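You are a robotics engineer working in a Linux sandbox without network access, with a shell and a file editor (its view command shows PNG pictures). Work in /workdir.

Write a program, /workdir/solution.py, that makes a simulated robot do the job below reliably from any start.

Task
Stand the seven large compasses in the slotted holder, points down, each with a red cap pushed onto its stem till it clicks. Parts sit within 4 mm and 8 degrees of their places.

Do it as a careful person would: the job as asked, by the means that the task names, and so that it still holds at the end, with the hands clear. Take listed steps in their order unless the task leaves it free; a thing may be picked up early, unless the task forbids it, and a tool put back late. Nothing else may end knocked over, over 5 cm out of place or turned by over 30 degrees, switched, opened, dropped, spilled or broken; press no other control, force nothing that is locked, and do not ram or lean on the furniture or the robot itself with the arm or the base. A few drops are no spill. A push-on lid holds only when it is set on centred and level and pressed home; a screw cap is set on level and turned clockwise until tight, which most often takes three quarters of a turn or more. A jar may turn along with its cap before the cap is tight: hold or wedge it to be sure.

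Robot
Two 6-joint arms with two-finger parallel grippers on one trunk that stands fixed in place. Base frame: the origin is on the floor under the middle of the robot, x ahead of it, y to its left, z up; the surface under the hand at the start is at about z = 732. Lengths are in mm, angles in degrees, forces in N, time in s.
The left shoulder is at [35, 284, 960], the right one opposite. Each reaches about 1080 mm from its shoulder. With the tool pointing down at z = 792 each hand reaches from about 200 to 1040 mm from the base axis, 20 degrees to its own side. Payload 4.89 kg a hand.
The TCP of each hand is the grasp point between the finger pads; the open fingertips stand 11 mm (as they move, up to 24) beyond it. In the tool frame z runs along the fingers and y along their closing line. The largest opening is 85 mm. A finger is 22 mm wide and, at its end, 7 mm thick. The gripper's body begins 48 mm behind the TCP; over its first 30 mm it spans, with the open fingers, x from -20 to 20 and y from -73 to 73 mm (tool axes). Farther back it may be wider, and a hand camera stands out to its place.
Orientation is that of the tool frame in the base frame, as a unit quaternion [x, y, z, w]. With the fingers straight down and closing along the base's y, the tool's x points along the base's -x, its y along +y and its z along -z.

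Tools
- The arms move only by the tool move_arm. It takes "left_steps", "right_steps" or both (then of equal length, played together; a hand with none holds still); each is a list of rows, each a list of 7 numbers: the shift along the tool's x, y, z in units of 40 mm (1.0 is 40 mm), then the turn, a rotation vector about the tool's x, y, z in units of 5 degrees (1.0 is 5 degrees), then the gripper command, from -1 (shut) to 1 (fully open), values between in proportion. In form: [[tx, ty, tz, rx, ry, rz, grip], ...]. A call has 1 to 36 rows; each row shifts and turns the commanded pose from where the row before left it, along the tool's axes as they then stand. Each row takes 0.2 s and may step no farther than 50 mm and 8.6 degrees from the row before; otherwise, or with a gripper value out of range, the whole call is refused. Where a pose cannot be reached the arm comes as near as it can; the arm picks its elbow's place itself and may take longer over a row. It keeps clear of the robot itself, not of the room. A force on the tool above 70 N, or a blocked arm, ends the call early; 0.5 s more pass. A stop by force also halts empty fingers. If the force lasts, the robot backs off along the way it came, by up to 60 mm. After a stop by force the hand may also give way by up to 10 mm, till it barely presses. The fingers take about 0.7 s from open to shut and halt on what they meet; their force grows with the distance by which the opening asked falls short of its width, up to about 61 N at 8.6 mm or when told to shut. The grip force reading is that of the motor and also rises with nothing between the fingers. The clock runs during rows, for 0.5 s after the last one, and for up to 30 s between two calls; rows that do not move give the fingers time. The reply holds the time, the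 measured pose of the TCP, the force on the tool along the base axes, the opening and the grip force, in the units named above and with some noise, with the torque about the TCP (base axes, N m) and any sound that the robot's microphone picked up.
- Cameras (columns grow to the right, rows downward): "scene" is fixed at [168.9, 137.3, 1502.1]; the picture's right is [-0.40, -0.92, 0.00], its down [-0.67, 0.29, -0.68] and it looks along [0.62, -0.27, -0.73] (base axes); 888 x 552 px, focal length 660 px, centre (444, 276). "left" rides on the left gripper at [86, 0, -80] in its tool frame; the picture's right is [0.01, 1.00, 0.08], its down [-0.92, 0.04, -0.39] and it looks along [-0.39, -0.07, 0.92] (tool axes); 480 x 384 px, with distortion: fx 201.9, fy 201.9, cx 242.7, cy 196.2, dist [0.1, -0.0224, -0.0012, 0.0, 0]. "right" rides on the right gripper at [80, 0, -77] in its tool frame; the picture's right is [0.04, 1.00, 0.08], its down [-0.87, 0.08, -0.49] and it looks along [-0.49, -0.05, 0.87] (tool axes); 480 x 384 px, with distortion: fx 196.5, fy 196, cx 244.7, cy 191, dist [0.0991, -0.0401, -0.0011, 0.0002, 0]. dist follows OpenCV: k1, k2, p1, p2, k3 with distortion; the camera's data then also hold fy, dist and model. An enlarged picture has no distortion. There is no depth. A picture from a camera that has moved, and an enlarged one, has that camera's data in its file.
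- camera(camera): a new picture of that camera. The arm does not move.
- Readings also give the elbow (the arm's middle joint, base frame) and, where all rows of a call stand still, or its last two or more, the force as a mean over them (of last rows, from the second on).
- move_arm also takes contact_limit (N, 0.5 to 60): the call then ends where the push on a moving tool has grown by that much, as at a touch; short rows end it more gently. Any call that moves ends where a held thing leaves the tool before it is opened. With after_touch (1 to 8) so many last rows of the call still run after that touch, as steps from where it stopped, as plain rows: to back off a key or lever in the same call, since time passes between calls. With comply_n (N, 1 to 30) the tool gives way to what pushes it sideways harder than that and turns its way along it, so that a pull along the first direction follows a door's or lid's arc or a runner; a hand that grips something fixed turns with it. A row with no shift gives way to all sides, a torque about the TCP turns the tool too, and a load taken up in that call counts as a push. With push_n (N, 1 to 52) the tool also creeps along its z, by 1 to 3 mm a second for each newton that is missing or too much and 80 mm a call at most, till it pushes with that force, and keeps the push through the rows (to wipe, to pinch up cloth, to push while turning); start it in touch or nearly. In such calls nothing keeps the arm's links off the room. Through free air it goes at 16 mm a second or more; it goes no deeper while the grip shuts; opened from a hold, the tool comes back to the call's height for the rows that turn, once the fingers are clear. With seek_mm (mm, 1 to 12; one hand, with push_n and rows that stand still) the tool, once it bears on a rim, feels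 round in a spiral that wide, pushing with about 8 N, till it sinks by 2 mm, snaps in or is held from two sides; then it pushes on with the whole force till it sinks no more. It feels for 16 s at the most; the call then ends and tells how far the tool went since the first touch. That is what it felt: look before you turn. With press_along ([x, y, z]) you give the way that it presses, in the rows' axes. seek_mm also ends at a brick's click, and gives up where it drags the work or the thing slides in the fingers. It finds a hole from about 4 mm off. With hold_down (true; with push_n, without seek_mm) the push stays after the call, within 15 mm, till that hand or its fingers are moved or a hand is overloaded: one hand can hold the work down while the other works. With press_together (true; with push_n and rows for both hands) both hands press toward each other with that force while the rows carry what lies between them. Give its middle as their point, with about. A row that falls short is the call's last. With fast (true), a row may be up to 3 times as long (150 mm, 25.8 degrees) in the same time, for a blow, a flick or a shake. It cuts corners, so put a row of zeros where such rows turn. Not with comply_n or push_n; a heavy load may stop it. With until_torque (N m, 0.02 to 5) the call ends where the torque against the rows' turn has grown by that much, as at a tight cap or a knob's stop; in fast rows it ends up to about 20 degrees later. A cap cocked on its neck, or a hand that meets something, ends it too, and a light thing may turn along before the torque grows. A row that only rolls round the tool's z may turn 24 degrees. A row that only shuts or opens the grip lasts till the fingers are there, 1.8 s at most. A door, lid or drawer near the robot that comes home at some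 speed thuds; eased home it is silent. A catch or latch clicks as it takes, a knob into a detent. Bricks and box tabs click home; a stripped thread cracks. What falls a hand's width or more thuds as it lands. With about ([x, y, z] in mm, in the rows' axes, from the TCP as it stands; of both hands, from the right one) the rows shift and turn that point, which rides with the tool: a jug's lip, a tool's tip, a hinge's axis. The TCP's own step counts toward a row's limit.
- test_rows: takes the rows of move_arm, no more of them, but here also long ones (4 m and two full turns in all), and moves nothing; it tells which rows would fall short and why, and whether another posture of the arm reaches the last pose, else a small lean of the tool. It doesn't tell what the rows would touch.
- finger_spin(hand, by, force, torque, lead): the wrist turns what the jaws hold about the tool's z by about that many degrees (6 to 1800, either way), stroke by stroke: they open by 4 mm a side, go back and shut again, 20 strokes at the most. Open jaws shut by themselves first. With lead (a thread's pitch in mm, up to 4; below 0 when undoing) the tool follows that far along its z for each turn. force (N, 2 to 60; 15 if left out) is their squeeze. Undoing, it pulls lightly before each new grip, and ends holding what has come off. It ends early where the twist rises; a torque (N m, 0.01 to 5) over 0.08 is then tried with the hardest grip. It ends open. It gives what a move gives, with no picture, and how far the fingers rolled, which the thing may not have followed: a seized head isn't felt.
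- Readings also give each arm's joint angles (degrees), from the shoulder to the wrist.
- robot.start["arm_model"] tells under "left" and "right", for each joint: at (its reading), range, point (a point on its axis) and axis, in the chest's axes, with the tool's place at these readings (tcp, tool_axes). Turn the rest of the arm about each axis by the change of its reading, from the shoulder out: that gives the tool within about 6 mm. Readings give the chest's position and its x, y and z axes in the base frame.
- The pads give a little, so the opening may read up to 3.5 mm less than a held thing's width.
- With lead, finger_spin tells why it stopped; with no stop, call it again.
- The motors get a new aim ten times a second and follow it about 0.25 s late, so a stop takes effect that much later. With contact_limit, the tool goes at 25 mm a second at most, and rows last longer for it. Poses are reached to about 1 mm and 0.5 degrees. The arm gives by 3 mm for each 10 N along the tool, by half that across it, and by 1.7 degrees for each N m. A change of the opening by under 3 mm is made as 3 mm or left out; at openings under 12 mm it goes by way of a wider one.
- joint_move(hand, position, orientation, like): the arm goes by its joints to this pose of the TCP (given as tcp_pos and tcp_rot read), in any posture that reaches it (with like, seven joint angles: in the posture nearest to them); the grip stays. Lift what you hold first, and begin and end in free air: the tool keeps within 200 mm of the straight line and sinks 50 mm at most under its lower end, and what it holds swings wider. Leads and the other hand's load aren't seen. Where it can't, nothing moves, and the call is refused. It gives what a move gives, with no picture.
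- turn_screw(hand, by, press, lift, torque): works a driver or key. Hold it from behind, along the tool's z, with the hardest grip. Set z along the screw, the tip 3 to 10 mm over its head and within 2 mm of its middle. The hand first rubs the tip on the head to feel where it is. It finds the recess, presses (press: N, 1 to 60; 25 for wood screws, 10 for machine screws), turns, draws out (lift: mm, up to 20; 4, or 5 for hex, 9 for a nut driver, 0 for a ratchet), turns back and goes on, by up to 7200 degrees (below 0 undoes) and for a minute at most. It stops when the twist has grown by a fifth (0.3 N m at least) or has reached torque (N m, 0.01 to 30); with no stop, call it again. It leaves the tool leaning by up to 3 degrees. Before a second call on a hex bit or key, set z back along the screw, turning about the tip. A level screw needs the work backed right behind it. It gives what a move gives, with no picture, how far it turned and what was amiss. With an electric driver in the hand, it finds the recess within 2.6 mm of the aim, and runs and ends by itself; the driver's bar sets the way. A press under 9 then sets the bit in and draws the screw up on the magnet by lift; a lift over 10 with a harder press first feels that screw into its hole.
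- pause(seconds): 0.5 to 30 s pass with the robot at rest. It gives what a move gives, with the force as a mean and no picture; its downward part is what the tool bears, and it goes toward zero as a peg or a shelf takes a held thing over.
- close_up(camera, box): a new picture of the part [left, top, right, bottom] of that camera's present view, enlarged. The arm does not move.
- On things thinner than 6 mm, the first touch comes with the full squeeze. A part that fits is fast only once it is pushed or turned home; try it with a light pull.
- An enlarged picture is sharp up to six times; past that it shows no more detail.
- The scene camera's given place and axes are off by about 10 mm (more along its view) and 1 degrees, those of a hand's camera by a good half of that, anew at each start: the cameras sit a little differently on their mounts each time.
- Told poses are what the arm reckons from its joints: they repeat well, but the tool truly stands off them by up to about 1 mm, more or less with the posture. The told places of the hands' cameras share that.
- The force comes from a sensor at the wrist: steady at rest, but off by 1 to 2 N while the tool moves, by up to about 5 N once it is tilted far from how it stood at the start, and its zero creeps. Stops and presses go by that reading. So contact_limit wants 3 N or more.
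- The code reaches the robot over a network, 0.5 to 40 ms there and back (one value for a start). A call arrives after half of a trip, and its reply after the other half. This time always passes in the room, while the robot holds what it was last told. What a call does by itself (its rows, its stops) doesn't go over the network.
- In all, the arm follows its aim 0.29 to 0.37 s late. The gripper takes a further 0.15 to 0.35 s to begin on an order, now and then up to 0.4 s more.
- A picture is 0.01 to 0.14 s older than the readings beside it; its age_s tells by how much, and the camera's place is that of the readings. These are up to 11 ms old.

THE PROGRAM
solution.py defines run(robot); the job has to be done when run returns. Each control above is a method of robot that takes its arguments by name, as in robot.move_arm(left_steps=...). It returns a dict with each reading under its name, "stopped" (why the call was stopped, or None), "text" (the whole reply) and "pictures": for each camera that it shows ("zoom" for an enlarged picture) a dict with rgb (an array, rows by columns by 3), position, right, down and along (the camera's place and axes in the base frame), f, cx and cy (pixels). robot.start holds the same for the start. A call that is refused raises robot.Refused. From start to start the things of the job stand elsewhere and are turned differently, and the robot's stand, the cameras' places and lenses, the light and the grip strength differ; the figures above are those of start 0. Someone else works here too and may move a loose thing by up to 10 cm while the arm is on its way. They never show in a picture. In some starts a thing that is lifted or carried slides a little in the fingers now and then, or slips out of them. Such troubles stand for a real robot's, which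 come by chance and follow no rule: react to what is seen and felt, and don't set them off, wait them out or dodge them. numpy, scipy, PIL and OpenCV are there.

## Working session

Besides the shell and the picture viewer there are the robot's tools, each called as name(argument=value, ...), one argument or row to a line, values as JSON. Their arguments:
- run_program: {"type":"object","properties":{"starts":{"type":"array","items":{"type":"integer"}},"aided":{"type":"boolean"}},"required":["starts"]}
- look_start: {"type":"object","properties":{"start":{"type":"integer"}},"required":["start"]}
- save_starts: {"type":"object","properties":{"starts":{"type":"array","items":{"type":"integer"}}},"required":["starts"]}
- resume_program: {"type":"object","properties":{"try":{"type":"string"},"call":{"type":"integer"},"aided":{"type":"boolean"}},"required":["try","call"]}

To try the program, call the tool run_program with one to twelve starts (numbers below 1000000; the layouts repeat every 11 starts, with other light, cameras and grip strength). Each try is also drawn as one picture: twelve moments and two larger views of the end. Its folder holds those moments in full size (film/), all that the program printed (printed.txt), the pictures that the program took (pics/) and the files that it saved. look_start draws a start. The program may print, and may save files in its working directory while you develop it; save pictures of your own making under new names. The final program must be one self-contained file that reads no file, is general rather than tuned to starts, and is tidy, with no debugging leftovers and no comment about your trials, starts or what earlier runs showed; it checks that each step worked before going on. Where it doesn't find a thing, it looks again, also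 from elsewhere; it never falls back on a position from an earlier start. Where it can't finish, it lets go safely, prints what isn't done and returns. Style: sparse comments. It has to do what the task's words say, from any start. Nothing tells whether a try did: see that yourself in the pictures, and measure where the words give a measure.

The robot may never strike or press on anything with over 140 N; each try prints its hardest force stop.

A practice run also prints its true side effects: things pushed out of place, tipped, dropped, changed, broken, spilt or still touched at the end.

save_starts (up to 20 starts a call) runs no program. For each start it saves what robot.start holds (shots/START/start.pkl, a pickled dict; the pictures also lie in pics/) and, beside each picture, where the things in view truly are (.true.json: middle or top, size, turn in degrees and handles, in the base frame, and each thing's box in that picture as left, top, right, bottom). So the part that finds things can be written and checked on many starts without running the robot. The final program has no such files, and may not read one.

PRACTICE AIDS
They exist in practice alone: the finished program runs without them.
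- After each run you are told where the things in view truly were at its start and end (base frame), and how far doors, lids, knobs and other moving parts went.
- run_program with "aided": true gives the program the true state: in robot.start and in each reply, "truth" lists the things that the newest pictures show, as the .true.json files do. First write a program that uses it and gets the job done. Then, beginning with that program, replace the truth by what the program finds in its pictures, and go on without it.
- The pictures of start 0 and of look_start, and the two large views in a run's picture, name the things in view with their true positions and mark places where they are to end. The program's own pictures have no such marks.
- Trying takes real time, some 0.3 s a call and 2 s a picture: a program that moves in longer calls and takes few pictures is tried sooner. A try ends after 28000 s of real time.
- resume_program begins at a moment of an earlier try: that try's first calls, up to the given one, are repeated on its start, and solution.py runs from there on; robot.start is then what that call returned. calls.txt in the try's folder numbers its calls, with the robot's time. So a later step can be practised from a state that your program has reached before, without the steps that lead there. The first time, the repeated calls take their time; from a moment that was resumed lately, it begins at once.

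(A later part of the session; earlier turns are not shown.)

View /tmp/m.png

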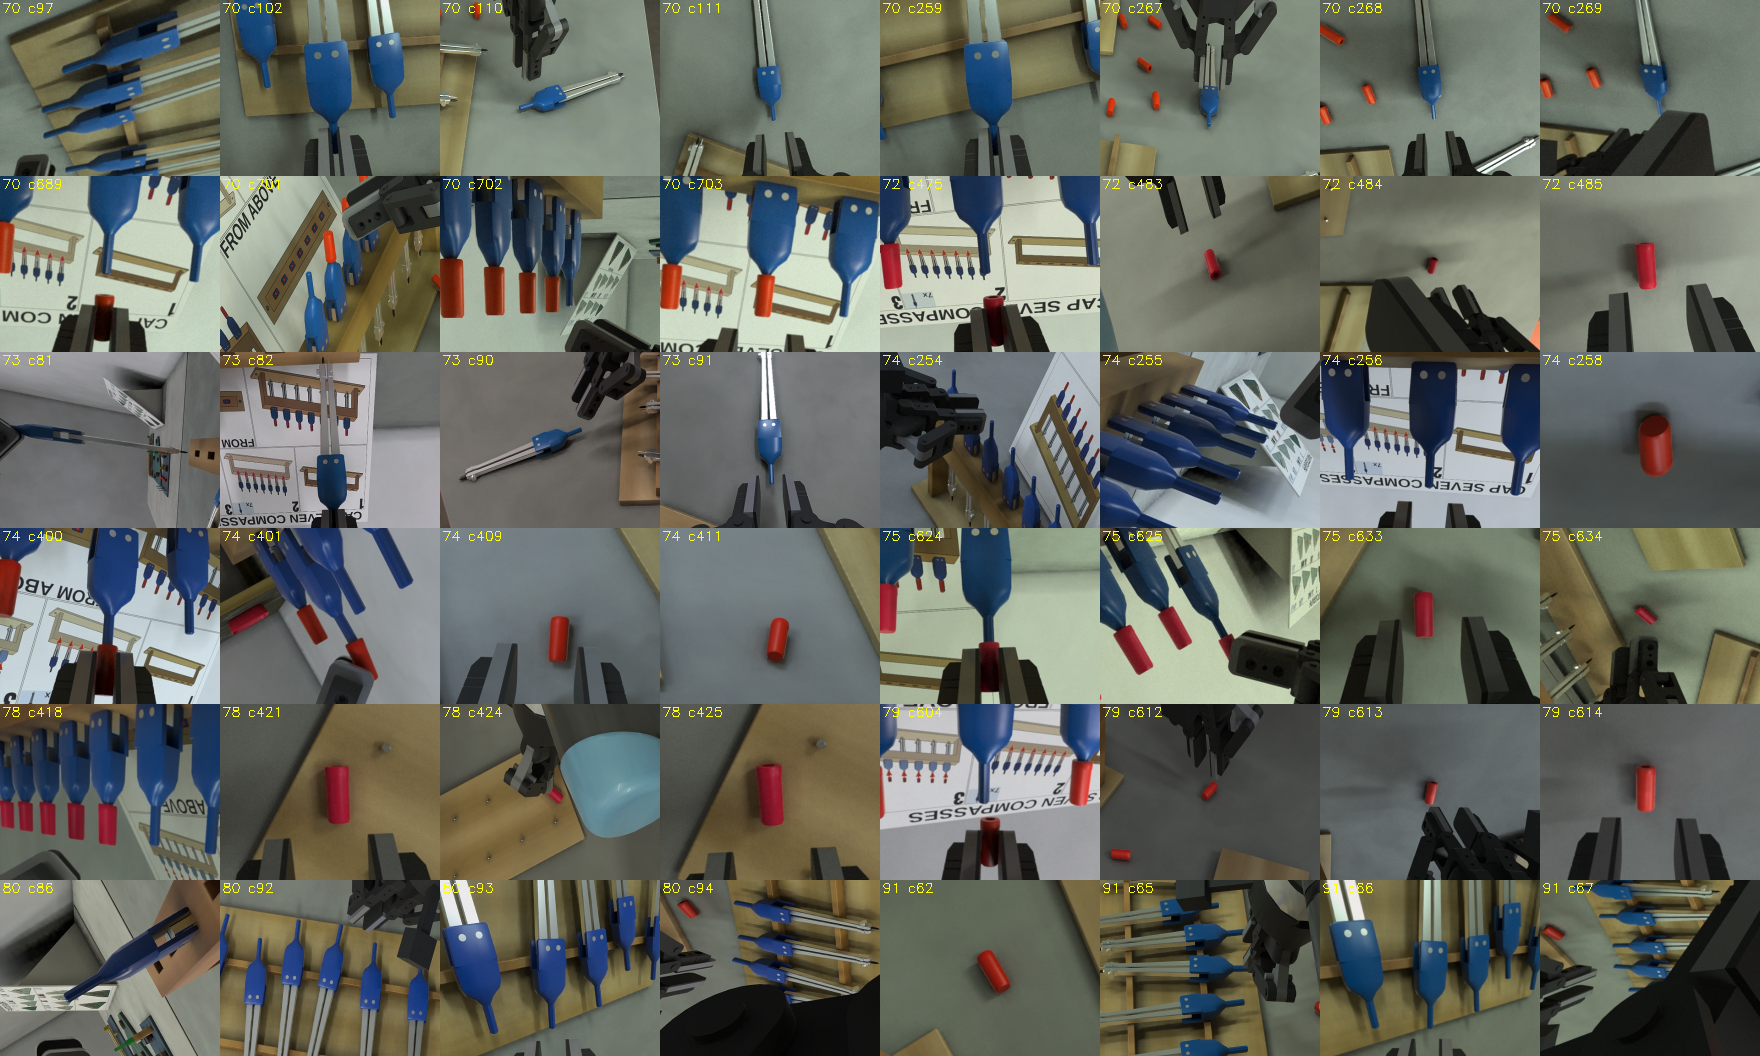

